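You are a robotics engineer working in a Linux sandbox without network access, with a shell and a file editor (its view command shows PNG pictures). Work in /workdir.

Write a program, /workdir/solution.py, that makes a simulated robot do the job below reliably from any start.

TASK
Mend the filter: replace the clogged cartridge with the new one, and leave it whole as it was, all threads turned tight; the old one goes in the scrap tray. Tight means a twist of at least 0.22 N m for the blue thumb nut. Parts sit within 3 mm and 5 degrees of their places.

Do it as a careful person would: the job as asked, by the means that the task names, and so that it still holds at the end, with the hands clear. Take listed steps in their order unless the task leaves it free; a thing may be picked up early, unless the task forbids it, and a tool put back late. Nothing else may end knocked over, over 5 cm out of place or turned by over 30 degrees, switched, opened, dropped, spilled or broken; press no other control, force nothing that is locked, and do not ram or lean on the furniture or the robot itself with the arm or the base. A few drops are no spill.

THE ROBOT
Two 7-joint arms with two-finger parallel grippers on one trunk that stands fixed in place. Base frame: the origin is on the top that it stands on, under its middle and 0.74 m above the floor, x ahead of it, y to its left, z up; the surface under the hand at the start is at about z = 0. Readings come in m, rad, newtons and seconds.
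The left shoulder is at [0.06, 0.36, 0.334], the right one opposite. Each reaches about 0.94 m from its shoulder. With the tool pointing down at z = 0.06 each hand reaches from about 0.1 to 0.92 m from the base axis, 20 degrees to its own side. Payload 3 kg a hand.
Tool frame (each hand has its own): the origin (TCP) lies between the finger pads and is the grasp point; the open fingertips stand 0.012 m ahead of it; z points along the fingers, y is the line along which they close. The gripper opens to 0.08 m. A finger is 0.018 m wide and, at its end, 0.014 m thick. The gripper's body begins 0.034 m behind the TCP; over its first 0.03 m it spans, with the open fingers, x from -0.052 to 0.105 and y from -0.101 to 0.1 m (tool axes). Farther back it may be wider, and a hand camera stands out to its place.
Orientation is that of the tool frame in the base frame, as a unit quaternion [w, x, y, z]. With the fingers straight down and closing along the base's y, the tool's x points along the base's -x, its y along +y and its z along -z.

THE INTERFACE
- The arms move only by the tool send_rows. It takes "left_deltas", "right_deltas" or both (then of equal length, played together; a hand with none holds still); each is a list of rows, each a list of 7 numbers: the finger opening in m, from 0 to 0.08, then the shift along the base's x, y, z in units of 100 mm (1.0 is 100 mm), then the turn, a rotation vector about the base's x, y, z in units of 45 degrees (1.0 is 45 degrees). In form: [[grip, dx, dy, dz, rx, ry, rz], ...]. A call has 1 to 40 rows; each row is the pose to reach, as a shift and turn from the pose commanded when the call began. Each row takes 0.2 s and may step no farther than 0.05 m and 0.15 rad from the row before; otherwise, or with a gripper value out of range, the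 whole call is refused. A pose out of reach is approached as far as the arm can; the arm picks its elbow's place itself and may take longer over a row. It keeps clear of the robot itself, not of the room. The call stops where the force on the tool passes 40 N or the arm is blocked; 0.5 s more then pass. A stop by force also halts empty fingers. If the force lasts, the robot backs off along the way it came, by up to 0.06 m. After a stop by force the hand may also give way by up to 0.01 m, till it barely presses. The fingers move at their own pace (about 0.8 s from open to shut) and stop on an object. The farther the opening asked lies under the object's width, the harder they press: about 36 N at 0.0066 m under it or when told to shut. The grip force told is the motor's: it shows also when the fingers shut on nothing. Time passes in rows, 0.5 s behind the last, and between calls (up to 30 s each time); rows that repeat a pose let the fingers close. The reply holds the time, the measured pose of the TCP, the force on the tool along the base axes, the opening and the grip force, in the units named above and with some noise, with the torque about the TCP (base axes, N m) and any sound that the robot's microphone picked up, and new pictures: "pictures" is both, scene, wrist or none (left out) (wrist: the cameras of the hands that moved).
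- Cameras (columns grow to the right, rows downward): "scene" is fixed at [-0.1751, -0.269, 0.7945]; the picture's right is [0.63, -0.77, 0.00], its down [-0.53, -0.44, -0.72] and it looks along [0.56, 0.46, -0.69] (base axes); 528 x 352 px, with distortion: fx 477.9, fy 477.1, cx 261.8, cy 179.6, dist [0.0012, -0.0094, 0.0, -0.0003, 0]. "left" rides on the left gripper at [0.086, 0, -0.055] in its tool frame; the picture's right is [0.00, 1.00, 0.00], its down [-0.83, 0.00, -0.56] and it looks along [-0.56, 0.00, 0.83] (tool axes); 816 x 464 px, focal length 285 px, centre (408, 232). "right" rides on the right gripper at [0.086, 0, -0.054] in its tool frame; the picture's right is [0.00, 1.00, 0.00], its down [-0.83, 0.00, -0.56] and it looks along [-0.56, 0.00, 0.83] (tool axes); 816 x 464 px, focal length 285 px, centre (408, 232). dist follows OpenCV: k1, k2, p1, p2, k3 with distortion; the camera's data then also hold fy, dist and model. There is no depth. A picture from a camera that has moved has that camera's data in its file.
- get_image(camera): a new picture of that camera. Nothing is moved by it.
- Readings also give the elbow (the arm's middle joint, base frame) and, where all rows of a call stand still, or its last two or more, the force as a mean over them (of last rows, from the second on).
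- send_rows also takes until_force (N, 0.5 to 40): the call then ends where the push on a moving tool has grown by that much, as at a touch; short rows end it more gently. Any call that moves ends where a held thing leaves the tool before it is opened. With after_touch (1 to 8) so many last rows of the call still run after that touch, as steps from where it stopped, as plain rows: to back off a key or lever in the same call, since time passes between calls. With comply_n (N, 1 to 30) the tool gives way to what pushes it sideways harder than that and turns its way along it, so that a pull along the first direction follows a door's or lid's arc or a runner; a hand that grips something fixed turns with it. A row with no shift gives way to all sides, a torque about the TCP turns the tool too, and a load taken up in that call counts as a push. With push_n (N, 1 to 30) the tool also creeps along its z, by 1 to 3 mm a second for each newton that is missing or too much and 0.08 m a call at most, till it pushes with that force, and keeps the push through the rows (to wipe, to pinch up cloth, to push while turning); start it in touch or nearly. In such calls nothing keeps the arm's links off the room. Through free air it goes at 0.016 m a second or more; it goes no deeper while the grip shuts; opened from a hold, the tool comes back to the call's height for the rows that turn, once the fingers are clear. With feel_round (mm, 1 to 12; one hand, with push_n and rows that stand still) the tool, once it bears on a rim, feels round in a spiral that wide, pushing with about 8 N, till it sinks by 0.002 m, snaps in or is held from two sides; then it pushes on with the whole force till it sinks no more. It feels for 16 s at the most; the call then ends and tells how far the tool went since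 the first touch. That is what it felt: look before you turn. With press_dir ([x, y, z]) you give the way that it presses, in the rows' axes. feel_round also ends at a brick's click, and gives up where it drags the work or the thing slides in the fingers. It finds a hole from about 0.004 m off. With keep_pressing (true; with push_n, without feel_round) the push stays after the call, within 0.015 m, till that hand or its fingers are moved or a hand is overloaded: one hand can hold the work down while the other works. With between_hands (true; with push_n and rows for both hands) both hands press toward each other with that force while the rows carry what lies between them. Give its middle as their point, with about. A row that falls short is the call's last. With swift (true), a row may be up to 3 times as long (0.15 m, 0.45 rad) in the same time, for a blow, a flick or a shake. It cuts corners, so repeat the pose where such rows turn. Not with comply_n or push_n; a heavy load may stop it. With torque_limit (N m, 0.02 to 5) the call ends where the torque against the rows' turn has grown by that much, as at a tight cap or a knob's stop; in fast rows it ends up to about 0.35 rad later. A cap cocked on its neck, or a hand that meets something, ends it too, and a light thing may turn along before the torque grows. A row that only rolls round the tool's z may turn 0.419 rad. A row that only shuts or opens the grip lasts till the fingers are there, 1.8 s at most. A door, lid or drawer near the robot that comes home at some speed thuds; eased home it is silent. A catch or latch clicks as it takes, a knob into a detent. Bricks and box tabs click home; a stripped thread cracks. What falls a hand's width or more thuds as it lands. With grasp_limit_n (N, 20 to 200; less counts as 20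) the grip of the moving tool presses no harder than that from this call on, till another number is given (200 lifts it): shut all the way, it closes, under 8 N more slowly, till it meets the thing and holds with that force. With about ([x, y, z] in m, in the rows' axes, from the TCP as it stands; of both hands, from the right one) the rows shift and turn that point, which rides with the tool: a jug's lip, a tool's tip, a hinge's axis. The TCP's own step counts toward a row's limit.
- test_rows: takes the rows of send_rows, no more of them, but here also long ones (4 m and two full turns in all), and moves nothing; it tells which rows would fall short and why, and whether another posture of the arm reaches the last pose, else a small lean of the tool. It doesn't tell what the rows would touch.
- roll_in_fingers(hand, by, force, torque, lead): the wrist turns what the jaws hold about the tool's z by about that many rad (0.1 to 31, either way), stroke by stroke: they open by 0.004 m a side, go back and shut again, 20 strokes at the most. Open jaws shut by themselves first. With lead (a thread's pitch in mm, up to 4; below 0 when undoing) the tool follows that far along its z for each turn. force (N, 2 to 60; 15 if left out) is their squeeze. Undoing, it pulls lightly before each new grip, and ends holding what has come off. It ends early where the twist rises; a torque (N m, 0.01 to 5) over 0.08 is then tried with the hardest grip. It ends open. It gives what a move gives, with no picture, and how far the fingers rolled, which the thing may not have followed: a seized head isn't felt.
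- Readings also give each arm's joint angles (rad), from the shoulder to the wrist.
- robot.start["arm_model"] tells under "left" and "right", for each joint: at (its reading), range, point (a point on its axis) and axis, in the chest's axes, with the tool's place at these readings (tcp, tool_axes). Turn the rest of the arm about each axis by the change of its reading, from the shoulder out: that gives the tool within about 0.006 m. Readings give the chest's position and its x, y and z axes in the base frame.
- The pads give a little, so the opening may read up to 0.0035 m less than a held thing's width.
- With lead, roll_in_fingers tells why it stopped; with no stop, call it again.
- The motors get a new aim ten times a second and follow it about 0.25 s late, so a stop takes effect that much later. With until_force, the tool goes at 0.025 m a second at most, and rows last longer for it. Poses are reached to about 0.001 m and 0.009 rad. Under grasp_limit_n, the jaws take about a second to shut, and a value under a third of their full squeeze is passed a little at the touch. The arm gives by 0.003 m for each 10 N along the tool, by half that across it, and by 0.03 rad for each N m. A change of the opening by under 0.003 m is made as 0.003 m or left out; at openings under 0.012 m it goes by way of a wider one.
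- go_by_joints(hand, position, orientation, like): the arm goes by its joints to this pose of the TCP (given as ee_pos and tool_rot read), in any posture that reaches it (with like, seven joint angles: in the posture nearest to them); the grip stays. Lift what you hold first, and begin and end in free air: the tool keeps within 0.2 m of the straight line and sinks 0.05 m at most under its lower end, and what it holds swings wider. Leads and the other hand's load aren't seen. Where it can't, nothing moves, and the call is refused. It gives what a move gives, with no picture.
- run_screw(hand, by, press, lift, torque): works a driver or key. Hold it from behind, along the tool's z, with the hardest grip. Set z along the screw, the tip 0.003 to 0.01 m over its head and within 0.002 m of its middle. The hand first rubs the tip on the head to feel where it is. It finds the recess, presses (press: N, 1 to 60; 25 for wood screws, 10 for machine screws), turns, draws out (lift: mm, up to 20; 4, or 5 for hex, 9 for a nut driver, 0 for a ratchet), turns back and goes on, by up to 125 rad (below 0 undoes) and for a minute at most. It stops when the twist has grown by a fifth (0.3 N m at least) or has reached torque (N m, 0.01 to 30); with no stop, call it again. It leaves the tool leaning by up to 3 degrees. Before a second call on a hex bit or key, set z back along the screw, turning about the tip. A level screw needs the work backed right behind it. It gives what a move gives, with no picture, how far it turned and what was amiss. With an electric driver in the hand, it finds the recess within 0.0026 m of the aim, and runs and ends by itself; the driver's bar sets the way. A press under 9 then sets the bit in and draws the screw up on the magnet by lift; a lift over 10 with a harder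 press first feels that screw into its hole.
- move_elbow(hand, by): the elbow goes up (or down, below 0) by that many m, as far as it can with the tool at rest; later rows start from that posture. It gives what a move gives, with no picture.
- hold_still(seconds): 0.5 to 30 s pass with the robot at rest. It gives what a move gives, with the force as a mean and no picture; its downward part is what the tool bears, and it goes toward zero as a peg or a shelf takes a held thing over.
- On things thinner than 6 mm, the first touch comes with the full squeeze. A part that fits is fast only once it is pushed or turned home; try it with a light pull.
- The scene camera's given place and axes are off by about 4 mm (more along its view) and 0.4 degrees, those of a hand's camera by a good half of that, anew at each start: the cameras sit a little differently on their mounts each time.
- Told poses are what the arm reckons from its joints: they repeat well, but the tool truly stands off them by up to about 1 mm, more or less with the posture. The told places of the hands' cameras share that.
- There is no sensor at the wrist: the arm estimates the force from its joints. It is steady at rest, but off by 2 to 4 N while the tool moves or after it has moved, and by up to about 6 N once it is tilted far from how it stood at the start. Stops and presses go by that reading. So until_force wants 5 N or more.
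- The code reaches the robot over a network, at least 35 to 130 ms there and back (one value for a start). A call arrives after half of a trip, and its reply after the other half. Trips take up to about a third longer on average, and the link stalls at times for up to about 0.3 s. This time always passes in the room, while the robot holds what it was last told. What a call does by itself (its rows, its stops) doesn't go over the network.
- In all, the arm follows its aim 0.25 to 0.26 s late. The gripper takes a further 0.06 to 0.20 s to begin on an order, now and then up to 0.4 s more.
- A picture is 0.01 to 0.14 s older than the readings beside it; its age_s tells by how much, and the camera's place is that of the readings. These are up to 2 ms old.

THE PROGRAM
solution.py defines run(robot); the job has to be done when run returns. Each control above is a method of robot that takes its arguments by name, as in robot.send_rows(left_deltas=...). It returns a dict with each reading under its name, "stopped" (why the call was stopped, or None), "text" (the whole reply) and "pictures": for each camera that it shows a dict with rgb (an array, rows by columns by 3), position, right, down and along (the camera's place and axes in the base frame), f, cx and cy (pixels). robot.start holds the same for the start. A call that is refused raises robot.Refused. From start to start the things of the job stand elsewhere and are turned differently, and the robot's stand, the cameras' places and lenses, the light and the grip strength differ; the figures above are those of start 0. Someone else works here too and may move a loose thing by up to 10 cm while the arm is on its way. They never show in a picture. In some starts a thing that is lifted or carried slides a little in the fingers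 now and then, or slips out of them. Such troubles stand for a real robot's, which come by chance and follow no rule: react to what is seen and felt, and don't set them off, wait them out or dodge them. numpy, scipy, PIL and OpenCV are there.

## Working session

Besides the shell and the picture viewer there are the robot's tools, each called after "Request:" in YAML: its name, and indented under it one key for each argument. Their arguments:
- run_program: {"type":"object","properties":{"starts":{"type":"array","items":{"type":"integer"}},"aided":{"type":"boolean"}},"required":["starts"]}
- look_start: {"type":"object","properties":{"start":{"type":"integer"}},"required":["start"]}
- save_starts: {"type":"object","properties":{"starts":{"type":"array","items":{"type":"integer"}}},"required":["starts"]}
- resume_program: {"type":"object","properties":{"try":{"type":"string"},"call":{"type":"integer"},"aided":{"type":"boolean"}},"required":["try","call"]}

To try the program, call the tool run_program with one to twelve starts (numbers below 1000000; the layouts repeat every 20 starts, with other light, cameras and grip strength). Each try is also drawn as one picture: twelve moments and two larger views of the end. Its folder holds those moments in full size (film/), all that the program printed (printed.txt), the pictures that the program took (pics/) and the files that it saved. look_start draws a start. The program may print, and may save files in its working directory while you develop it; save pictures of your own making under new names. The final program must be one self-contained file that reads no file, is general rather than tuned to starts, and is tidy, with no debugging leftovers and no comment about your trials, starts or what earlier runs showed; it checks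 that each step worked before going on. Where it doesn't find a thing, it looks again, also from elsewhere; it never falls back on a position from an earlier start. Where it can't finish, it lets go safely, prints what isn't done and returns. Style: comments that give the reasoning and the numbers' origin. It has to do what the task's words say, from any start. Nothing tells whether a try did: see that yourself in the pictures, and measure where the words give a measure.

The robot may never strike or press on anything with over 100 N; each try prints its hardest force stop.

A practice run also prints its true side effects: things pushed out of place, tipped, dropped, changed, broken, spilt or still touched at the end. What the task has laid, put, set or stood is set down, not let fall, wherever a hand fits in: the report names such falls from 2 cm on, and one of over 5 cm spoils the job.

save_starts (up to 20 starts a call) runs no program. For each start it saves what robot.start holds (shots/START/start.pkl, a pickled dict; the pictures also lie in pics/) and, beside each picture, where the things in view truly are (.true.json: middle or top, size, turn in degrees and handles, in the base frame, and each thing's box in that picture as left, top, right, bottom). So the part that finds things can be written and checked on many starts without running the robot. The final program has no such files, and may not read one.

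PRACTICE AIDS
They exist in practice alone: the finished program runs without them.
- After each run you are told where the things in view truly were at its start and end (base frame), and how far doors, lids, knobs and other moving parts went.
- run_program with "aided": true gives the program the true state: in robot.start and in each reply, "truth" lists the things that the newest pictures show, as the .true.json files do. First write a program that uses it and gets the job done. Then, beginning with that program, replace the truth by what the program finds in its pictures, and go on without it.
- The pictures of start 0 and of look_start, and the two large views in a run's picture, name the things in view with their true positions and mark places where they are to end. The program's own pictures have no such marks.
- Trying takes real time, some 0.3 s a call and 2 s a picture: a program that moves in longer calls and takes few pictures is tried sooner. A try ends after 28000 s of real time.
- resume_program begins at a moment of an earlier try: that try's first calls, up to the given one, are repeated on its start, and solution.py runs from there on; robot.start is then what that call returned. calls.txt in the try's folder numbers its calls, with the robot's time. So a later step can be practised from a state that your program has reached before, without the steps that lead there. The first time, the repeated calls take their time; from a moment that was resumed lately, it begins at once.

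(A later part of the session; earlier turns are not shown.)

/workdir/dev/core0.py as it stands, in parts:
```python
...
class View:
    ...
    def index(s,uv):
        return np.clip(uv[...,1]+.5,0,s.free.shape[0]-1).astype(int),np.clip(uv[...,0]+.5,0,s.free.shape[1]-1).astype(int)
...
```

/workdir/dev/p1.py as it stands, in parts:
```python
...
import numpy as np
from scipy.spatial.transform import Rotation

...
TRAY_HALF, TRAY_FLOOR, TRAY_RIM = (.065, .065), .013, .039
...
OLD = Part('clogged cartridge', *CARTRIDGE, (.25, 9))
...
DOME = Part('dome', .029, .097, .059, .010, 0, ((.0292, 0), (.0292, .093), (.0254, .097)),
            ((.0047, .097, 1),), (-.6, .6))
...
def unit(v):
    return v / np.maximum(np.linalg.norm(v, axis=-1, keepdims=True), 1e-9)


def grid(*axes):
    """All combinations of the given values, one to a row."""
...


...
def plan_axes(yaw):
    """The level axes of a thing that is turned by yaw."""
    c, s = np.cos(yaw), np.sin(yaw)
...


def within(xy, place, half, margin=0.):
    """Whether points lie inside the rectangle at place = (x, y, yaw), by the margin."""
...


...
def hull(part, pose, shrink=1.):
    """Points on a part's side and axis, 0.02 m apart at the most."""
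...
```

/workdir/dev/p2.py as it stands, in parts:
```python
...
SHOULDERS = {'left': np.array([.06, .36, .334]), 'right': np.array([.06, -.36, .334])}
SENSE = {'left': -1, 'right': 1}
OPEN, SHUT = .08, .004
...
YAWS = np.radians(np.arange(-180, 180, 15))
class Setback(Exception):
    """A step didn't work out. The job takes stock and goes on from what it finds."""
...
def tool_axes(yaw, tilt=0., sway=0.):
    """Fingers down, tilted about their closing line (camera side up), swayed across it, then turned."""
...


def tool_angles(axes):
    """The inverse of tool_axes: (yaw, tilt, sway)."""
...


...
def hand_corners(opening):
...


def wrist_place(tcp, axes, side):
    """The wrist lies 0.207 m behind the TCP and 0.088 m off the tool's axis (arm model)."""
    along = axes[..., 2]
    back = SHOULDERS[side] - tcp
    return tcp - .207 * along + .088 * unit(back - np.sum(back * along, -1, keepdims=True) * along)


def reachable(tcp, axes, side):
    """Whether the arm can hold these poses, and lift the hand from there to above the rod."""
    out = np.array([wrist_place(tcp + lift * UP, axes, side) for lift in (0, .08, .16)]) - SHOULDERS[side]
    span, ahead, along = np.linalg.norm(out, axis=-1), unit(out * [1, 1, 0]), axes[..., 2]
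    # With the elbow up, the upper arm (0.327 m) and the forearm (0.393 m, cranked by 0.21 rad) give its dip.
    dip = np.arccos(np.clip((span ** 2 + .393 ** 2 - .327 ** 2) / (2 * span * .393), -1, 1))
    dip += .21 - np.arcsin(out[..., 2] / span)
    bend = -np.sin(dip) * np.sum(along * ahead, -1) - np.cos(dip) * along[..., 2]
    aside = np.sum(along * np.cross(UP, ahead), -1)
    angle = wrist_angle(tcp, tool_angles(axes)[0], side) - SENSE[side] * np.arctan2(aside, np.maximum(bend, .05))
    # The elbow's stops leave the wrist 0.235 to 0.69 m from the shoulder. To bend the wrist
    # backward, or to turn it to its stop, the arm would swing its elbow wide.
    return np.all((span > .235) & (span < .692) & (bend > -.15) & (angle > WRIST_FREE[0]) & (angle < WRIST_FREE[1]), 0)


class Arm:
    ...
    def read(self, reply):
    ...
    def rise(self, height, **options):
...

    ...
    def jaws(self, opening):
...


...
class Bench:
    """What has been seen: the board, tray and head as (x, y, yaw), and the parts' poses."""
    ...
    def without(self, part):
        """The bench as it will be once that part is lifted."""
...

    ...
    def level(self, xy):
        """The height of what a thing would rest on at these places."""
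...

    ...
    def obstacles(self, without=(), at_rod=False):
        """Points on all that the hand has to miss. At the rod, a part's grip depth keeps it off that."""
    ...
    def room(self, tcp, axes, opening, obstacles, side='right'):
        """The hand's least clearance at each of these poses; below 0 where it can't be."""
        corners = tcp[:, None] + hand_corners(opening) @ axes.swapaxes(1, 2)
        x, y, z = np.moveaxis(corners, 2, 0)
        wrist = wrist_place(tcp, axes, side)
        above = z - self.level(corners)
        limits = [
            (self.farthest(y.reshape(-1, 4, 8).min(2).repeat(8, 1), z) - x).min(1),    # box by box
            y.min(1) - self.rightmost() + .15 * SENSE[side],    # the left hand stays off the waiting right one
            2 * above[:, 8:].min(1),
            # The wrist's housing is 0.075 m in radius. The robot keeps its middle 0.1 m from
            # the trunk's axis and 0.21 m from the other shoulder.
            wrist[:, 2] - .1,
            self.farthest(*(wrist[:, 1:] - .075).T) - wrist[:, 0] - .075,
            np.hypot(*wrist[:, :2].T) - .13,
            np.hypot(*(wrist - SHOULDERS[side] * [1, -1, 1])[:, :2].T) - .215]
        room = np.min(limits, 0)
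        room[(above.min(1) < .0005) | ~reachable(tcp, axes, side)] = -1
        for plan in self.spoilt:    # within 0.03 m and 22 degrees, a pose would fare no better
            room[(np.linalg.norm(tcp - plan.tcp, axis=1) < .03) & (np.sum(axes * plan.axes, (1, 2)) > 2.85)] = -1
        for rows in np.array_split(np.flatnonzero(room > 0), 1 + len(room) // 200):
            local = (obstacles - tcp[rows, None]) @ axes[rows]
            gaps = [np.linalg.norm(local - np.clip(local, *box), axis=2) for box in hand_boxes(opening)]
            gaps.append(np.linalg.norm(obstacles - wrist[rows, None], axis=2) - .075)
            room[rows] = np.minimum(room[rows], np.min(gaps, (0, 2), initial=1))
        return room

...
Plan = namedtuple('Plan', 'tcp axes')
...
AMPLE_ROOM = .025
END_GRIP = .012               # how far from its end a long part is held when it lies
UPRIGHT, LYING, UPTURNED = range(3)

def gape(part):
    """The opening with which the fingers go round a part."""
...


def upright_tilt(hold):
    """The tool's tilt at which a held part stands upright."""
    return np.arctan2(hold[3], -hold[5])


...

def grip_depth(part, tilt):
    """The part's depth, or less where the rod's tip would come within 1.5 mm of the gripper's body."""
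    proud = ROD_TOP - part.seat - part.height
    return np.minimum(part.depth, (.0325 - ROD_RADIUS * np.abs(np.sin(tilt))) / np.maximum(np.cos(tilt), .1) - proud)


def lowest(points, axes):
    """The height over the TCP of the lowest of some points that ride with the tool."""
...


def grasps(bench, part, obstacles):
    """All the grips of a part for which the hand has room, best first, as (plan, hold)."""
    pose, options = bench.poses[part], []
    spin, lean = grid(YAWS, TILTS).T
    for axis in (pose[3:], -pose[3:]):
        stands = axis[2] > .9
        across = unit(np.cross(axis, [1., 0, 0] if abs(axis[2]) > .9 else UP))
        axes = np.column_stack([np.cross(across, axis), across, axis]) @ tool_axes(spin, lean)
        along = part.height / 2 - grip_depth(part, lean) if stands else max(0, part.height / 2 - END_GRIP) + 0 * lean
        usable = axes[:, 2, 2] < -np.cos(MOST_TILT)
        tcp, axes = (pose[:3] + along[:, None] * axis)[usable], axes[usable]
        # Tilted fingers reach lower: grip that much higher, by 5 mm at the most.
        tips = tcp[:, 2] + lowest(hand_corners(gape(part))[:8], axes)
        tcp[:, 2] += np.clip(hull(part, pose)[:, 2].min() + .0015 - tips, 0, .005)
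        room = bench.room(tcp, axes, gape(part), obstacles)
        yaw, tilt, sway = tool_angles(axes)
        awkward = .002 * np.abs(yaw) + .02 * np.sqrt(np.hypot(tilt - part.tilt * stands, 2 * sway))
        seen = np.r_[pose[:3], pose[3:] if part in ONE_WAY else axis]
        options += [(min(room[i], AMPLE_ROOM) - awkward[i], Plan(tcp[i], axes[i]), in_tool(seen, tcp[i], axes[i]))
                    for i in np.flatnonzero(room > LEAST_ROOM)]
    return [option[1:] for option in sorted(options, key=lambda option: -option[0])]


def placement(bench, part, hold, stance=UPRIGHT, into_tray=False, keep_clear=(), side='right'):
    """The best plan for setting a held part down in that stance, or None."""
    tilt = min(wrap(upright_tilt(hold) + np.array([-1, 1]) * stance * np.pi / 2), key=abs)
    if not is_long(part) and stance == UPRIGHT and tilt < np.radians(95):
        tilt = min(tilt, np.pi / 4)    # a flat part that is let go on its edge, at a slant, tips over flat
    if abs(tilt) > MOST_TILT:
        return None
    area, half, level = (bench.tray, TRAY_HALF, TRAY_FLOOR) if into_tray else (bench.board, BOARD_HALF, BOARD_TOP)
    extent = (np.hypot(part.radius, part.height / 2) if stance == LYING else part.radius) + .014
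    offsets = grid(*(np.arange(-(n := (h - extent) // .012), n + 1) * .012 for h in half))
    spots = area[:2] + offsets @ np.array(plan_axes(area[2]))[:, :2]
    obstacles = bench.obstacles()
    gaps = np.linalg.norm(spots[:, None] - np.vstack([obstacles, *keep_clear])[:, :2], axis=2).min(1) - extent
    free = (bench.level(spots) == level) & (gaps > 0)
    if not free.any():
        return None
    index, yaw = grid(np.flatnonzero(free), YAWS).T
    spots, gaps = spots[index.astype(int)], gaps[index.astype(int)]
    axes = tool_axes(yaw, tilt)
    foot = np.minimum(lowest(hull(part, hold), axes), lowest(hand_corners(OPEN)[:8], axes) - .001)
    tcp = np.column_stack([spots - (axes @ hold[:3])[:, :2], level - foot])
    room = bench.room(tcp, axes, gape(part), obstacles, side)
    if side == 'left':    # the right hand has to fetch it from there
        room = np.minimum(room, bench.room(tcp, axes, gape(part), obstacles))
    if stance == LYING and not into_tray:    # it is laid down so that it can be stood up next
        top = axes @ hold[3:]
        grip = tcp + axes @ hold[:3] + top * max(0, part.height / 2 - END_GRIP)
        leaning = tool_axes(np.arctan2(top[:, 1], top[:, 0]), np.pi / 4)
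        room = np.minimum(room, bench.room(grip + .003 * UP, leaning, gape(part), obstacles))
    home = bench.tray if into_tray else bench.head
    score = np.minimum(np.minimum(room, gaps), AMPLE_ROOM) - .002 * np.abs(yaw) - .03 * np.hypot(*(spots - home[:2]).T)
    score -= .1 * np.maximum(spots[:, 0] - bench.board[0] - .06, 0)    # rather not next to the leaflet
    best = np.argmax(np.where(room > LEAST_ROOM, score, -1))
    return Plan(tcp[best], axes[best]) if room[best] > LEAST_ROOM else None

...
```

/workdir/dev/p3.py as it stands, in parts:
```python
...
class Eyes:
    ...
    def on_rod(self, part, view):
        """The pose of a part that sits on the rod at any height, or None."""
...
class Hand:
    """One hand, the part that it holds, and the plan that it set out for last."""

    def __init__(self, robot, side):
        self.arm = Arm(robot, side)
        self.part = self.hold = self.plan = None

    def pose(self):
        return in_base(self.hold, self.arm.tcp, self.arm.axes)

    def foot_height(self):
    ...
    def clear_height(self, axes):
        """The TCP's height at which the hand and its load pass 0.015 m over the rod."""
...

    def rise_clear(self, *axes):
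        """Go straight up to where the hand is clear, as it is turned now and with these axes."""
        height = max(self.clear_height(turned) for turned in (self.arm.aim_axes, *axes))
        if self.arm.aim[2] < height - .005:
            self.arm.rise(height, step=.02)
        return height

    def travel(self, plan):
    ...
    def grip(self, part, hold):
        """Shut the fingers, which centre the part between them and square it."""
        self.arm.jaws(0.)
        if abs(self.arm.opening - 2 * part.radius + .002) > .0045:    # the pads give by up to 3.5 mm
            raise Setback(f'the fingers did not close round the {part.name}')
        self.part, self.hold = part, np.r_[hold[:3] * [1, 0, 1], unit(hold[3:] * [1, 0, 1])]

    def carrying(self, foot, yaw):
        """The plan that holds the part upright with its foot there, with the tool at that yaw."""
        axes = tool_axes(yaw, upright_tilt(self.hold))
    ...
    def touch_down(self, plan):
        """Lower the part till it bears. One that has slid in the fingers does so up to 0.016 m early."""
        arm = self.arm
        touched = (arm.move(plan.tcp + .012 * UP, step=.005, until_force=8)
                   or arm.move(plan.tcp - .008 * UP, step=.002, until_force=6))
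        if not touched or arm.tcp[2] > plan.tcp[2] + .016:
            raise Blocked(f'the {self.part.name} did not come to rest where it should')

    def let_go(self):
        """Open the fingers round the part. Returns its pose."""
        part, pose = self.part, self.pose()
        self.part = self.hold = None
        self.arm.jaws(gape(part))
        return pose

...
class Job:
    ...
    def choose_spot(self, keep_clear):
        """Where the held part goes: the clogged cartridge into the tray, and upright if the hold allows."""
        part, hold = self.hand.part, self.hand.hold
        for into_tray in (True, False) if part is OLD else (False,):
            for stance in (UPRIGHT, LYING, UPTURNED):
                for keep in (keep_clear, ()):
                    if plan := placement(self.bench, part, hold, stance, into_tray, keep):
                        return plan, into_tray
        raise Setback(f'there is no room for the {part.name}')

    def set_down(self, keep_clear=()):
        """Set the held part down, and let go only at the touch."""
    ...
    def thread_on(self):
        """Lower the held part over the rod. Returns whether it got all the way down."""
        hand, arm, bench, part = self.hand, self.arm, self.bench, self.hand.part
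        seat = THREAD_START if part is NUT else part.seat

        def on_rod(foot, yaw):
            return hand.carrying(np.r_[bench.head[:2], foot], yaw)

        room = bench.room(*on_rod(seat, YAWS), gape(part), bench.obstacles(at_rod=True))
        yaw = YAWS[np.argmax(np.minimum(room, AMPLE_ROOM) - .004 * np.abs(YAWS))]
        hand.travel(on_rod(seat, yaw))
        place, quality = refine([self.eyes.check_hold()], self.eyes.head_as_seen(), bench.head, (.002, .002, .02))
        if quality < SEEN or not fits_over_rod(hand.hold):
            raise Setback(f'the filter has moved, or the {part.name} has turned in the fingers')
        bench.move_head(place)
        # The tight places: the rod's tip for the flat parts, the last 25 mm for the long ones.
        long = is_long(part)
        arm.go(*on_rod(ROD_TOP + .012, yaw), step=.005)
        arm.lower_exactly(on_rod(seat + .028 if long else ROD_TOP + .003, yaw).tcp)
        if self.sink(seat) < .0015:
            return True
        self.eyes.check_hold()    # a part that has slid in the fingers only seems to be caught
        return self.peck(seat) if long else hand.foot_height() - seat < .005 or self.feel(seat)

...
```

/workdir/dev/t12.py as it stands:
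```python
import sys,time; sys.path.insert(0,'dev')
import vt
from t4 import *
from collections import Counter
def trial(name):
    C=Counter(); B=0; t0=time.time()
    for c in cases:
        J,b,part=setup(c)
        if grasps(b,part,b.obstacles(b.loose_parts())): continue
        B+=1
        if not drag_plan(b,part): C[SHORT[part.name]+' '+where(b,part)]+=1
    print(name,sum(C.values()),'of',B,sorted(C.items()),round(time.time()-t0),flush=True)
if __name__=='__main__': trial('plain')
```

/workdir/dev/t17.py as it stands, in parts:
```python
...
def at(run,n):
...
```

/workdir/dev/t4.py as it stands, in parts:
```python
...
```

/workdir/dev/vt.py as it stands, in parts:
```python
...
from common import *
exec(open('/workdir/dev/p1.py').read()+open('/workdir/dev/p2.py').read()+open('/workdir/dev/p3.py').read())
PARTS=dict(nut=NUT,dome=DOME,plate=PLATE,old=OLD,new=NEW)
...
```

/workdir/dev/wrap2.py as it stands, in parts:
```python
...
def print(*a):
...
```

```bash
cd /workdir; python - <<'E'
import sys; sys.path.insert(0,'/workdir/dev')
from t17 import *
fs=sorted(glob.glob('runs/032_start69/shot_*.pkl')); J,b,s=at('032_start69',len(fs))
b=b.without(OLD); hold=np.r_[-.0272,0,.0009,unit(np.array([.9868,0,-.1622]))]
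axes=tool_axes(YAWS,upright_tilt(hold)-np.pi/2)
foot=np.minimum(lowest(hull(OLD,hold),axes),lowest(hand_corners(OPEN)[:8],axes)-.001)
tcp=np.column_stack([b.tray[:2]-(axes@hold[:3])[:,:2],TRAY_FLOOR-foot]); print(tcp[0])
np.set_printoptions(linewidth=200,precision=3,suppress=True)
print(np.degrees(YAWS)); print(reachable(tcp,axes,'right')*1)
print(b.room(tcp,axes,gape(OLD),b.obstacles())); print(b.room(tcp,axes,gape(OLD),b.obstacles([DOME]))); print(b.room(tcp,axes,gape(OLD),b.obstacles()[-48:]))
print(b.room(tcp,axes,.05,b.obstacles()))
E
```

```text
[0.3870075  0.28390269 0.02997643]
[-180. -165. -150. -135. -120. -105.  -90.  -75.  -60.  -45.  -30.  -15.    0.   15.   30.   45.   60.   75.   90.  105.  120.  135.  150.  165.]
[1 1 1 1 1 0 0 0 0 0 0 0 1 1 1 1 1 1 1 1 1 1 1 1]
[ 0.     0.001  0.001  0.001  0.001 -1.    -1.    -1.    -1.    -1.    -1.    -1.     0.001  0.001  0.001  0.001  0.001  0.     0.001  0.     0.     0.     0.001  0.   ]
[ 0.001  0.001  0.001  0.001  0.001 -1.    -1.    -1.    -1.    -1.    -1.    -1.     0.001  0.001  0.001  0.001  0.001  0.002  0.001  0.001  0.001  0.001  0.001  0.002]
[ 0.001  0.001  0.001  0.001  0.001 -1.    -1.    -1.    -1.    -1.    -1.    -1.     0.001  0.001  0.001  0.001  0.001  0.002  0.001  0.001  0.001  0.001  0.001  0.002]
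[ 0.     0.001  0.002  0.001  0.001 -1.    -1.    -1.    -1.    -1.    -1.    -1.     0.007  0.001  0.002  0.001  0.001  0.     0.002  0.     0.     0.     0.001  0.   ]
```

```bash
cd /workdir; python - <<'E'
p=open('dev/p2.py').read()
a=p.index('def wrist_place('); b=p.index('def reachable(')
p=p[:a]+'''def wrist_place(tcp, axes, side, aside=0.):
    """The wrist lies 0.207 m behind the TCP and 0.088 m off the tool's axis (arm model).
    aside goes from there along its hinge, to the side on which the forearm holds it."""
    along, back = axes[..., 2], SHOULDERS[side] - tcp
    inward = unit(back - np.sum(back * along, -1, keepdims=True) * along)
    return tcp - .207 * along + .088 * inward + aside * SENSE[side] * np.cross(along, inward)


'''+p[b:]
p=p.replace('''            gaps.append(np.linalg.norm(obstacles - wrist[rows, None], axis=2) - .075)
''','''            for aside, radius in ((0, .075), (.075, .068)):    # the wrist's housing and the forearm's end
                middle = wrist_place(tcp[rows], axes[rows], side, aside)
                gaps.append(np.linalg.norm(obstacles - middle[:, None], axis=2) - radius)
''')
a=p.index("    extent = (np.hypot(part.radius"); b=p.index("    foot = np.minimum(lowest(hull(part, hold)")
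p=p[:a]+'''    extent, obstacles = part.radius + .014, bench.obstacles()    # a finger has to fit beside it
    u, v, yaw = grid(*(np.arange(-(n := (h - extent) // .012), n + 1) * .012 for h in half), YAWS).T
    spots, axes = area[:2] + np.column_stack([u, v]) @ np.array(plan_axes(area[2]))[:, :2], tool_axes(yaw, tilt)
    spine = spots + np.array([-1, 0, 1])[:, None, None] * grip_offset(part) * (axes @ hold[3:])[:, :2]
    gaps = KDTree(np.vstack([obstacles, *keep_clear])[:, :2]).query(spine)[0].min(0) - extent
    free = (gaps > 0) & np.all(within(spine, area, half, extent - .001) & (bench.level(spine) == level), 0)
    if not free.any():
        return None
    spots, gaps, yaw, axes = spots[free], gaps[free], yaw[free], axes[free]
'''+p[b:]
p=p.replace("top * max(0, part.height / 2 - END_GRIP)","top * grip_offset(part)")
p=p.replace("else max(0, part.height / 2 - END_GRIP) + 0 * lean","else grip_offset(part) + 0 * lean")
p=p.replace('''END_GRIP = .012               # how far from its end a long part is held when it lies
''','')
p=p.replace('''def grip_depth(part, tilt):
''','''def grip_offset(part):
    """How far from its middle a part that lies is held: 0.012 m from its end, as if it stood."""
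    return max(0, part.height / 2 - .012)


def grip_depth(part, tilt):
''')
open('dev/p2.py','w').write(p)
p=open('dev/p1.py').read()
p=p.replace("from scipy.spatial.transform","from scipy.spatial import KDTree\nfrom scipy.spatial.transform")
open('dev/p1.py','w').write(p)
p=open('dev/p3.py').read()
p=p.replace('''        height = max(self.clear_height(turned) for turned in (self.arm.aim_axes, *axes))
        if self.arm.aim[2] < height - .005:
            self.arm.rise(height, step=.02)
        return height
''','''        arm = self.arm
        height = max(self.clear_height(turned) for turned in (arm.aim_axes, *axes))
        if arm.aim[2] < height - .005:
            arm.rise(height, step=.02)
            if abs(arm.tcp[2] - height) > .0015:    # a press leaves the aim off by as much as the arm gave
                arm.aim = arm.tcp
        return height
''')
p=p.replace('''    """One hand, the part that it holds, and the plan that it set out for last."""
''','''    """One hand, the part that it holds, where it gripped that, and the plan that it set out for last."""
''')
p=p.replace("        self.part = self.hold = self.plan = None\n","        self.part = self.hold = self.origin = self.plan = None\n")
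p=p.replace('''unit(hold[3:] * [1, 0, 1])]

''','''unit(hold[3:] * [1, 0, 1])]
        self.origin = Plan(self.arm.tcp, self.arm.axes)

''')
p=p.replace('''                        return plan, into_tray
        raise Setback(f'there is no room for the {part.name}')
''','''                        return plan, into_tray
        self.bench.spoilt.append(self.hand.origin)    # held so, it fits nowhere else: it goes back for another grip
        return self.hand.origin, False
''')
open('dev/p3.py','w').write(p)
E
awk 'length>120{print FILENAME": "FNR}' dev/p?.py; python dev/t1.py; python dev/t12.py; python - <<'E'
import sys; sys.path.insert(0,'/workdir/dev')
from t17 import *
fs=sorted(glob.glob('runs/032_start69/shot_*.pkl')); J,b,s=at('032_start69',len(fs))
b=b.without(OLD); hold=np.r_[-.0272,0,.0009,unit(np.array([.9868,0,-.1622]))]
print([[(p:=placement(b,OLD,hold,st,tr)) and p.tcp.round(3) for st in range(3)] for tr in (True,False)])
E
```

```text
0 [0.29 0.21] (0.23,0.07 30/0) 0/0(0.41,0.29 0/0) 0/0(0.41,0.07 0/0) 0/38(0.32,0.43 -60/38) | 0/38>0[32] 0/0>0[74] 0/0>0[69] 30/0>0[93] 3.6
1 [0.4  0.08] (0.27,0.08 0/0) 0/0(0.41,-0.09 0/0) 0/0(0.27,-0.03 0/0) 0/38(0.36,0.28 -15/38) | -45/38>0[56] 0/0>0[74] 0/0>0[69] 0/0>0[93] 3.7
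2 [ 0.33 -0.08] (0.42,0.08 90/0) 0/0(0.44,-0.18 0/0) 0/0(0.27,0.07 90/0) 0/38(0.36,0.22 0/38) | -75/38>0[29] 90/0>0[74] 0/0>0[69] 90/0>0[93] 3.4
3 [0.41 0.19] (0.29,0.20 0/0) 0/0(0.42,0.05 0/0) 0/0(0.29,0.09 0/0) 0/38(0.37,0.40 -120/38) | -30/38>0[44] 0/0>0[74] 0/0>0[69] 0/0>0[93] 4.3
4 [0.31 0.07] (0.44,-0.04 15/0) 0/0(0.43,0.12 -15/0) 0/0(0.26,-0.10 105/0) 0/38(0.36,0.27 -30/38) | 0/38>0[41] 30/0>0[74] -15/0>0[69] 15/0>0[93] 3.6
5 [0.37 0.02] (0.33,-0.17 0/0) 0/0(0.28,0.09 0/0) 0/0(0.42,-0.14 -45/0) 0/38(0.37,0.20 0/38) | 0/38>0[55] 0/0>0[63] -15/0>0[69] 0/0>0[93] 2.9
6 [0.39 0.  ] (0.27,-0.00 0/0) 0/0(0.40,-0.15 0/0) 0/0(0.28,-0.11 0/0) 0/38(0.35,0.21 0/38) | -30/38>0[54] 0/0>0[74] 0/0>0[69] 0/0>0[93] 3.0
7 [0.34 0.01] (0.28,-0.08 45/0) 0/0(0.46,0.08 -135/0) 0/0(0.42,-0.18 15/0) 0/38(0.37,0.20 -45/38) | 0/38>0[32] 0/0>0[74] -135/0>0[69] 45/0>0[93] 3.7
8 [0.37 0.02] (0.27,0.08 -15/0) 0/0(0.42,-0.13 0/0) 0/0(0.26,0.15 60/0) 0/38(0.35,0.28 0/38) | -75/38>0[34] 60/0>0[74] 0/0>0[69] -15/0>0[93] 3.0
9 [0.32 0.07] (0.43,-0.07 0/0) 0/0(0.43,0.15 0/0) 0/0(0.28,-0.08 45/0) 0/38(0.36,0.28 -45/38) | 0/38>0[31] 45/0>0[74] 0/0>0[69] 0/0>0[93] 3.8
10 [0.33 0.05] (0.45,-0.09 0/0) 0/0(0.29,-0.09 -15/0) 0/0(0.46,-0.22 15/0) 0/38(0.37,0.27 0/38) | -15/38>0[56] 0/0>0[74] -15/0>0[69] 0/0>0[93] 3.4
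11 [0.31 0.01] (0.41,-0.13 0/0) 0/0(0.43,-0.04 15/0) 0/0(0.31,-0.15 75/0) 0/38(0.37,0.20 0/38) | 0/38>0[39] 75/0>0[74] 15/0>0[69] 0/0>0[93] 3.3
12 [ 0.38 -0.08] (0.27,0.01 -15/0) 0/0(0.45,0.06 0/0) 0/0(0.28,-0.11 15/0) 0/38(0.36,0.19 -30/38) | 0/38>0[32] 15/0>0[74] 0/0>0[69] -15/0>0[93] 2.5
13 [ 0.33 -0.11] (0.39,-0.31 15/0) 0/0(0.45,-0.16 15/0) 0/0(0.42,0.04 90/0) 0/38(0.35,0.18 0/38) | -15/38>0[34] 90/0>0[74] 15/0>0[69] -15/0>0[93] 3.1
14 [ 0.35 -0.02] (0.48,-0.13 15/0) 0/0(0.33,-0.18 0/0) 0/0(0.47,0.11 0/0) 0/38(0.37,0.22 0/38) | 0/38>0[56] 0/0>0[74] 0/0>0[69] 0/0>0[93] 2.8
15 [ 0.35 -0.06] (0.26,0.03 -15/0) 0/0(0.44,0.07 0/0) 0/0(0.26,0.11 45/0) 0/38(0.36,0.22 0/38) | 0/38>0[28] 45/0>0[74] 0/0>0[69] -15/0>0[93] 2.6
16 [0.36 0.14] (0.23,0.14 0/0) 0/0(0.24,0.05 0/0) 0/0(0.41,-0.08 15/0) 0/38(0.32,0.41 -45/38) | -15/38>0[56] 0/0>0[74] 0/0>0[69] 0/0>0[93] 3.7
17 [0.4  0.07] (0.28,0.07 0/0) 0/0(0.41,-0.08 0/0) 0/0(0.29,-0.05 0/0) 0/38(0.35,0.30 -15/38) | -15/38>0[49] 0/0>0[74] 0/0>0[69] 0/0>0[93] 3.9
18 [0.36 0.08] (0.26,-0.04 30/0) 0/0(0.28,0.17 -15/0) 0/0(0.40,-0.09 -15/0) 0/38(0.37,0.28 -15/38) | 0/38>0[55] -15/0>0[63] -15/0>0[69] 30/0>0[93] 3.5
19 [0.33 0.  ] (0.35,-0.20 0/0) 0/0(0.42,0.13 0/0) 0/0(0.43,-0.08 135/0) 0/38(0.36,0.28 -45/38) | 0/38>0[27] 135/0>0[74] 0/0>0[69] 0/0>0[93] 3.4
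plain 28 of 115 [('dome back', 1), ('new back', 4), ('new head', 1), ('old back', 3), ('old far', 2), ('old head', 2), ('old other', 2), ('old tray', 13)] 78
[[None, None, None], [None, None, None]]
```

```bash
cd /workdir; python - <<'E'
import sys; sys.path.insert(0,'/workdir/dev')
from t17 import *
import vt
fs=sorted(glob.glob('runs/032_start69/shot_*.pkl')); J,b,s=at('032_start69',len(fs))
b=b.without(OLD); hold=np.r_[-.0272,0,.0009,unit(np.array([.9868,0,-.1622]))]
room=Bench.room
def r2(self,tcp,axes,*a,**k):
    r=room(self,tcp,axes,*a,**k); i=r.argmax(); print('  room',len(r),(r>.003).sum(),r.max().round(4),tcp[i].round(3),np.degrees(tool_angles(axes[i])).round()); R.append(r); return r
Bench.room=r2
for tr in (True,False):
    R=[]; print(placement(b,OLD,hold,LYING,tr))
E
```

```text
  room 88 0 0.0018 [0.355 0.257 0.03 ] [105.  -9.   0.]
None
  room 1804 100 0.018 [ 0.441 -0.14   0.026] [-150.   -9.   -0.]
  room 1804 46 0.0117 [ 0.433 -0.154  0.033] [ 0. 45. -0.]
None
```

```bash
cd /workdir; python - <<'E'
p=open('dev/p2.py').read()
p=p.replace('''def upright_tilt(hold):
''','''def slack(part):
    """The opening with which they let go of it: they are centred on it then, so less will do."""
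    return 2 * part.radius + .012


def upright_tilt(hold):
''')
p=p.replace("for h in half), YAWS).T","for h in half), YAWS + area[2]).T")
p=p.replace("    room = bench.room(tcp, axes, gape(part), obstacles, side)\n","    room = bench.room(tcp, axes, slack(part), obstacles, side)\n")
open('dev/p2.py','w').write(p)
p=open('dev/p3.py').read()
p=p.replace('''        self.part = self.hold = None
        self.arm.jaws(gape(part))
''','''        self.part = self.hold = None
        self.arm.jaws(slack(part))
''')
p=p.replace("room = bench.room(*on_rod(seat, YAWS), gape(part),","room = bench.room(*on_rod(seat, YAWS), slack(part),")
open('dev/p3.py','w').write(p)
E
grep -n "def placement" -A36 dev/p2.py
```

```text
386:def placement(bench, part, hold, stance=UPRIGHT, into_tray=False, keep_clear=(), side='right'):
387-    """The best plan for setting a held part down in that stance, or None."""
388-    tilt = min(wrap(upright_tilt(hold) + np.array([-1, 1]) * stance * np.pi / 2), key=abs)
389-    if not is_long(part) and stance == UPRIGHT and tilt < np.radians(95):
390-        tilt = min(tilt, np.pi / 4)    # a flat part that is let go on its edge, at a slant, tips over flat
391-    if abs(tilt) > MOST_TILT:
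392-        return None
393-    area, half, level = (bench.tray, TRAY_HALF, TRAY_FLOOR) if into_tray else (bench.board, BOARD_HALF, BOARD_TOP)
394-    extent, obstacles = part.radius + .014, bench.obstacles()    # a finger has to fit beside it
395-    u, v, yaw = grid(*(np.arange(-(n := (h - extent) // .012), n + 1) * .012 for h in half), YAWS + area[2]).T
396-    spots, axes = area[:2] + np.column_stack([u, v]) @ np.array(plan_axes(area[2]))[:, :2], tool_axes(yaw, tilt)
397-    spine = spots + np.array([-1, 0, 1])[:, None, None] * grip_offset(part) * (axes @ hold[3:])[:, :2]
398-    gaps = KDTree(np.vstack([obstacles, *keep_clear])[:, :2]).query(spine)[0].min(0) - extent
399-    free = (gaps > 0) & np.all(within(spine, area, half, extent - .001) & (bench.level(spine) == level), 0)
400-    if not free.any():
401-        return None
402-    spots, gaps, yaw, axes = spots[free], gaps[free], yaw[free], axes[free]
403-    foot = np.minimum(lowest(hull(part, hold), axes), lowest(hand_corners(OPEN)[:8], axes) - .001)
404-    tcp = np.column_stack([spots - (axes @ hold[:3])[:, :2], level - foot])
405-    room = bench.room(tcp, axes, slack(part), obstacles, side)
406-    if side == 'left':    # the right hand has to fetch it from there
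407-        room = np.minimum(room, bench.room(tcp, axes, gape(part), obstacles))
408-    if stance == LYING and not into_tray:    # it is laid down so that it can be stood up next
409-        top = axes @ hold[3:]
410-        grip = tcp + axes @ hold[:3] + top * grip_offset(part)
411-        leaning = tool_axes(np.arctan2(top[:, 1], top[:, 0]), np.pi / 4)
412-        room = np.minimum(room, bench.room(grip + .003 * UP, leaning, gape(part), obstacles))
413-    home = bench.tray if into_tray else bench.head
414-    score = np.minimum(np.minimum(room, gaps), AMPLE_ROOM) - .002 * np.abs(yaw) - .03 * np.hypot(*(spots - home[:2]).T)
415-    score -= .1 * np.maximum(spots[:, 0] - bench.board[0] - .06, 0)    # rather not next to the leaflet
416-    best = np.argmax(np.where(room > LEAST_ROOM, score, -1))
417-    return Plan(tcp[best], axes[best]) if room[best] > LEAST_ROOM else None
418-
419-
420-def footprint(plan):
421-    """Points that cover the hand's body at a pose."""
422-    return plan.tcp + grid(np.linspace(-.052, .105, 7), np.linspace(-.1, .1, 9), [-.034]) @ plan.axes.T
```

```bash
cd /workdir && wc -l dev/p?.py && awk 'length>120' dev/p?.py | head; cat dev/mk.sh; cat dev/x_resume.py; ls
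```

```text
  312 dev/p1.py
  452 dev/p2.py
  804 dev/p3.py
 1568 total
cat dev/p1.py dev/p2.py dev/p3.py dev/wrap2.py $@ > solution.py; python -c "import solution"


# ---- resume helper (development only) ----
_STATES = {274: [], 310: [], 360: [NEW], 333: []}
_init3 = Job.__init__
def _init4(self, robot):
    _init3(self, robot)
    stack = _STATES[min(_STATES, key=lambda t: abs(t - robot.start['t']))]
    self.bench.stack = list(stack)
    self.sound = sum(a is b for a, b in zip(stack, WHOLE)) if stack[:1] == [NEW] else 0
    self.missing = {p: None for p in (NEW, OLD, PLATE, NUT, DOME) if p not in stack}
Job.__init__ = _init4
dev
pics
runs
shots
solution.py
start0
```

```bash
cd /workdir && cat dev/p1.py
```

```text
"""Mend the water filter: take it apart, swap the cartridge, build it up again and tighten the nut.

The right hand does the work. Every thing is found by fitting its outline to the edges in the
hand camera's pictures, and every step is checked by sight or by touch before the next begins.
Lengths are in m, angles in rad, places in the base frame.
"""
from collections import namedtuple
from contextlib import suppress
from copy import copy
from itertools import chain

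import cv2
import numpy as np
from scipy.spatial import KDTree
from scipy.spatial.transform import Rotation

UP = np.array([0., 0., 1.])

# ---------------------------------------------------------------- the things
# Sizes were measured in calibrated pictures. Heights count from the table, where z = 0.
BOARD_HALF, BOARD_TOP = (.135, .31), .009
TRAY_HALF, TRAY_FLOOR, TRAY_RIM = (.065, .065), .013, .039
BASE_HALF, BASE_TOP = (.055, .075), .0225          # the filter head's base plate
CUP = [(.035, BASE_TOP), (.035, .065)]             # its blue cup, as (radius, height)
ROD_RADIUS, ROD_TOP = .004, .174                   # its threaded rod

# seat: the height of the part's foot in the whole filter.
# depth: how far under its top the TCP holds it. The finger tips, 0.012 m ahead, stay off what is below.
# tilt: the tool's best tilt. The rod, 0.037 m proud of a cartridge, would keep an upright hand
#   from taking more than 7 mm of it between the pads.
# profile: its rims, as (radius, height over its foot).
# marks: circles on its end faces, as (radius, height, the way that the face looks).
# tint: the range of its ln(red / blue).
Part = namedtuple('Part', 'name radius height seat depth tilt profile marks tint')
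CARTRIDGE = (.0205, .078, .059, .012, np.radians(37.5),
             tuple((.02075, height) for height in (0, .0035, .0745, .078)), ((.0077, .078, 1), (.0077, 0, -1)))
OLD = Part('clogged cartridge', *CARTRIDGE, (.25, 9))
NEW = Part('new cartridge', *CARTRIDGE, (-.35, .3))
PLATE = Part('pressure plate', .019, .012, .137, -.0015, 0, ((.0189, .0006), (.0189, .012)),
             ((.0042, .012, 1), (.0042, 0, -1)), (.4, 9))
DOME = Part('dome', .029, .097, .059, .010, 0, ((.0292, 0), (.0292, .093), (.0254, .097)),
            ((.0047, .097, 1),), (-.6, .6))
NUT = Part('thumb nut', .018, .016, .156, .002, 0, ((.0174, .0052), (.0174, .016)),
           ((.0041, .016, 1), (.0041, 0, -1), (.0075, 0, -1)), (-9, -.2))
ONE_WAY = (DOME, NUT)    # the others are the same at both ends


def unit(v):
    return v / np.maximum(np.linalg.norm(v, axis=-1, keepdims=True), 1e-9)


def grid(*axes):
    """All combinations of the given values, one to a row."""
    return np.stack(np.meshgrid(*axes, indexing='ij'), -1).reshape(-1, len(axes))


def is_long(part):
    return part.height > 2 * part.radius


def standing(part, xy, level):
    """A part's pose is its middle and its axis, which points to its top."""
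    return np.r_[xy[:2], level + part.height / 2, UP]


def plan_axes(yaw):
    """The level axes of a thing that is turned by yaw."""
    c, s = np.cos(yaw), np.sin(yaw)
    return np.stack([c, s, 0 * c], -1), np.stack([-s, c, 0 * c], -1)


def within(xy, place, half, margin=0.):
    """Whether points lie inside the rectangle at place = (x, y, yaw), by the margin."""
    local = (xy[..., :2] - place[:2]) @ np.array(plan_axes(place[2]))[:, :2].T
    return np.all(np.abs(local) < np.array(half) - margin, -1)


# ---------------------------------------------------------------- outlines
# An outline is (points, tangents, which points face the eye). Leading axes count guesses.
def turned_outline(profile, marks, foot, axis, eye, count):
    """The rims and the two contour lines of a convex body of revolution."""
    foot, axis = foot[..., None, :], axis[..., None, :]
    high = np.sum((eye - foot) * axis, -1, keepdims=True)
    side = eye - foot - high * axis
    far = np.linalg.norm(side, axis=-1, keepdims=True) + 1e-9
    front = side / far
    flank = np.cross(axis, front)
    pieces = []

    def circle(radius, height, n):
        angle = (np.arange(n)[:, None] + .5) * 2 * np.pi / n
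        cos, sin = np.cos(angle), np.sin(angle)
        points = foot + height * axis + radius * (cos * front + sin * flank)
        return points, cos * flank - sin * front, far * cos - radius, high - height + 0 * cos

    corners = [(0, profile[0][1]), *profile, (0, profile[-1][1])]
    for below, rim, above in zip(corners, corners[1:], corners[2:]):
        points, tangents, out, up = circle(*rim, count)
        # An end that is seen within 11 degrees of edge-on would match any straight line, so it doesn't count.
        slopes = np.diff([below, rim, above], axis=0)
        faces = [rise * out - flare * up > .2 * abs(flare) * far for flare, rise in slopes]
        pieces.append((points, tangents, faces[0] | faces[1]))
        radius, length = rim[0], above[1] - rim[1]
        n = round(count * length / radius / 8) if above[0] == radius else 0
        heights = rim[1] + length * (np.arange(n)[:, None] + .5) / max(n, 1)
        cos = np.minimum(radius / far, 1)
        for sin in (np.sqrt(1 - cos ** 2), -np.sqrt(1 - cos ** 2)):
            points = foot + heights * axis + radius * (cos * front + sin * flank)
            pieces.append((points, axis + 0 * points, far + 0 * heights > radius))
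    for radius, height, way in marks:
        points, tangents, _, up = circle(radius, height, count // 3)
        pieces.append((points, tangents, way * up > .2 * far))
    points, tangents, shown = (np.concatenate(column, -2) for column in zip(*pieces))
    return points, tangents, shown[..., 0]


def rectangle_outline(place, half, height, count):
    middle = (place * [1, 1, 0] + height * UP)[..., None, :]
    u, v = plan_axes(place[..., 2:])
    along = np.linspace(-.9, .9, count)[:, None]
    points = [middle + along * half[0] * u + side * half[1] * v for side in (-1, 1)]
    points += [middle + side * half[0] * u + along * half[1] * v for side in (-1, 1)]
    points = np.concatenate(points, -2)
    tangents = np.repeat(np.concatenate([u, u, v, v], -2), count, -2)
    return points, tangents, np.ones(points.shape[:-1], bool)


def part_model(part):
    def model(pose, eye, count):
        axis = unit(pose[..., 3:])
        return turned_outline(part.profile, part.marks, pose[..., :3] - axis * part.height / 2, axis, eye, count)
    return model


def head_model(*parts):
    """The filter head at (x, y, yaw), with these parts seated on it."""
    def model(place, eye, count):
        foot = place * [1, 1, 0]
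        axis = UP + 0 * foot
        pieces = [rectangle_outline(place, BASE_HALF, BASE_TOP, count // 2),
                  turned_outline(CUP, (), foot, axis, eye, count)]
        pieces += [turned_outline(p.profile, (), foot + p.seat * UP, axis, eye, count) for p in parts]
        points, tangents, shown = zip(*pieces)
        return np.concatenate(points, -2), np.concatenate(tangents, -2), np.concatenate(shown, -1)
    return model


def board_model(place, eye, count):
    return rectangle_outline(place, BOARD_HALF, BOARD_TOP, count)


def tray_model(place, eye, count):
    return rectangle_outline(place, TRAY_HALF, TRAY_RIM, count // 2)


# ---------------------------------------------------------------- pictures
CAMERA_PLACE = np.array([.0856, 0, -.0546])                                   # in the tool frame
CAMERA_AXES = np.array([[0, -.8274, -.5617], [1, 0, 0], [0, -.5617, .8274]])    # right, down, along


class View:
    """A picture of the hand camera. mount corrects the camera's place and axes (6 numbers).

    The camera's told place stands off the told TCP by a shift of its own, of up to 1.5 mm.
    It is the TCP that has to meet the things, so the camera's place is reckoned from that.
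    """

    def __init__(self, picture, tcp, opening, mount):
        self.picture, self.tcp = picture, tcp
        self.tool = np.column_stack([picture[key] for key in ('right', 'down', 'along')]) @ CAMERA_AXES.T
        self.centre = np.array([picture['cx'], picture['cy']]) - .5
        self.remount(mount)
        # Ratios of colours hardly change in the arm's shadow, so they count for more than
        # brightness. The 20 keeps the grain of dark pixels down.
        red, green, blue = np.moveaxis(np.log(picture['rgb'].astype(np.float32) + 20), 2, 0)
        self.tints = red - blue
        tone = cv2.GaussianBlur(np.dstack([.2 * (red + green + blue), red - green, green - blue]), (0, 0), .9)
        self.slopes = cv2.Scharr(tone, -1, 1, 0) / 32, cv2.Scharr(tone, -1, 0, 1) / 32
        self.grain = float(np.median(np.linalg.norm(np.dstack(self.slopes), axis=2)))
        self.free = np.zeros(red.shape, np.uint8)
        self.free[2:-2, 2:-2] = 1
        # The fingers, as (distance from the pad's face, z) in the tool frame.
        finger = ((.0005, .013), (.016, .013), (.0005, -.012), (.04, -.04), (.012, -.04))
        for side in (-1, 1):
            corners = [(x, side * (opening / 2 + y), z) for x in (-.011, .011) for y, z in finger]
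            self.hide(tcp + np.array(corners) @ self.tool.T)

    def remount(self, mount):
        self.eye = self.tcp + self.tool @ (CAMERA_PLACE + mount[:3])
        self.axes = self.tool @ CAMERA_AXES @ Rotation.from_rotvec(mount[3:]).as_matrix()

    def pixels(self, points):
        local = (points - self.eye) @ self.axes
        return local[..., :2] / np.maximum(local[..., 2:], .005) * self.picture['f'] + self.centre

    def cells(self, pixels):
        rows, columns = self.free.shape
        return (np.clip(pixels[..., 1] + .5, 0, rows - 1).astype(int),
                np.clip(pixels[..., 0] + .5, 0, columns - 1).astype(int))

    def patch(self, points):
        """The pixels that the convex hull of these points covers."""
        mask = np.zeros_like(self.free)
        return cv2.fillConvexPoly(mask, cv2.convexHull(self.pixels(points).round().astype(np.int32)), 1) > 0

    def hide(self, points):
        self.free[self.patch(points)] = 0

    def tint(self, points):
        inside = self.tints[self.patch(points) & (self.free > 0)]
        return float(np.median(inside)) if inside.size else np.nan

    def trace(self, points, tangents):
        """An outline's pixels and its normals in the picture."""
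        pixels = self.pixels(points)
        return pixels, unit(self.pixels(points + tangents * 1e-3) - pixels)[..., ::-1] * [1, -1]

    def directions(self, blur):
        """Each pixel's edge direction, as (cos, sin) of twice its angle; grain averages out to 0."""
        xx, yy, xy = (np.sum(self.slopes[i] * self.slopes[j], 2) for i, j in ((0, 0), (1, 1), (0, 1)))
        field = np.dstack([xx - yy, 2 * xy]) / (xx + yy + (3 * self.grain) ** 2)[..., None]
        return cv2.GaussianBlur(field, (0, 0), blur)

    def edges(self, pixels, normals, reach):
        """How far along each normal the best edge lies, and how clear it is (0 to 1)."""
        offsets = np.arange(-reach - .5, reach + .51, .5)
        normals = normals[:, None]
        tangents = normals[..., ::-1] * [1, -1]
        dx = dy = 0
        for shift in (-1.5, 0, 1.5):
            at = (pixels[:, None] + offsets[:, None] * normals + shift * tangents).astype(np.float32)
            dx = dx + cv2.remap(self.slopes[0], at, None, cv2.INTER_LINEAR) / 3
            dy = dy + cv2.remap(self.slopes[1], at, None, cv2.INTER_LINEAR) / 3
        across, along = (np.linalg.norm(dx * d[..., :1] + dy * d[..., 1:], axis=2) for d in (normals, tangents))
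        before, here, after = across[:, :-2], across[:, 1:-1], across[:, 2:]
        peak = (here >= before) & (here > after)
        # An edge that runs more than 27 degrees (1 in 2) off the outline is another thing's.
        clear = peak * np.maximum(here ** 2 - 4 * along[:, 1:-1] ** 2, 0) / (here ** 2 + (2 * self.grain) ** 2)
        exact = offsets[1:-1] + peak * .25 * (after - before) / np.maximum(2 * here - before - after, 1e-9)
        best = np.arange(len(pixels)), np.argmax(clear * np.sqrt(here) * np.exp(-(offsets[1:-1] / reach) ** 2), 1)
        return exact[best], clear[best]


def scan(view, model, guesses, blur, keep, apart=.009):
    """The few guesses, unlike each other, whose outlines run best along the picture's edges."""
    field, scores = view.directions(blur), []
    for chunk in np.array_split(guesses, 1 + len(guesses) // 500):
        points, tangents, shown = model(chunk, view.eye, 16)
        pixels, normals = view.trace(points, tangents)
        cells = view.cells(pixels)
        seen, edge = shown & (view.free[cells] > 0), field[cells]
        nx, ny = normals[..., 0], normals[..., 1]
        match = edge[..., 0] * (nx * nx - ny * ny) + edge[..., 1] * 2 * nx * ny
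        scores.append(np.sum(match * seen, 1) / np.maximum(seen.sum(1), .7 * shown.sum(1) + 1))
    scores, best = np.concatenate(scores), []
    while len(best) < keep and scores.max() > 0:
        best.append(guesses[scores.argmax()])
        scores[np.linalg.norm(guesses[:, :3] - best[-1][:3], axis=1) < apart] = 0
    return best


def refine(views, model, guess, spread, reaches=(5, 3, 2, 1.5), free_mount=False):
    """Pull an outline onto the nearest edges, by robust least squares.

    spread says how far each number of the guess may be off, reaches how many pixels each round
    looks. With free_mount the last 6 numbers are the camera's mount. Returns the numbers and the
    fit's quality: the share of the outline that lies on a clear edge.
    """
    guess, spread = np.array(guess, float), np.array(spread, float)
    x, nudges = guess, np.diag(spread) / 100

    def outline(x, view):
        if free_mount:
            view.remount(x[-6:])
        return model(x[:-6] if free_mount else x, view.eye, 48)

    for reach in reaches:
        table, total = [], 0
        for view in views:
            moved = np.array([view.pixels(outline(x + nudge, view)[0]) for nudge in nudges])
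            points, tangents, shown = outline(x, view)
            pixels, normals = view.trace(points, tangents)
            seen = shown & (view.free[view.cells(pixels)] > 0)
            total += shown.sum()
            if seen.any():
                slopes = np.sum((moved - pixels) * normals, 2).T * 100
                table.append(np.column_stack([slopes[seen], *view.edges(pixels[seen], normals[seen], reach)]))
        if not table:
            return x, 0.
        table = np.vstack(table)
        slopes, gaps, clear = table[:, :-2], table[:, -2], table[:, -1]
        step = np.zeros(len(x))
        for tolerance in (reach, reach / 2, reach / 3, reach / 3, reach / 3):
            weighted = slopes.T * clear / (1 + ((gaps - slopes @ step) / tolerance) ** 2) ** 2
            step = np.linalg.solve(weighted @ slopes + np.eye(len(x)), weighted @ gaps + (guess - x) / spread)
        x = x + step * spread
    return x, float(clear @ np.exp(-(gaps - slopes @ step) ** 2 / 2) / max(len(gaps), .6 * total))


def best_fit(views, model, guesses, spread):
    fits = [refine(views, model, guess, spread) for guess in guesses]
    return max(fits, key=lambda fit: fit[1], default=(None, 0.))


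def hull(part, pose, shrink=1.):
    """Points on a part's side and axis, 0.02 m apart at the most."""
    axis = unit(pose[3:])
    across = unit(np.cross(axis, UP if abs(axis[2]) < .9 else [1., 0, 0]))
    angle = np.arange(12)[:, None] * np.pi / 6
    ring = np.vstack([np.cos(angle) * across + np.sin(angle) * np.cross(axis, across), np.zeros(3)])
    along = np.linspace(-.5, .5, 2 + int(part.height / .02))[:, None, None] * part.height * axis
    return pose[:3] + shrink * (along + part.radius * ring).reshape(-1, 3)
```

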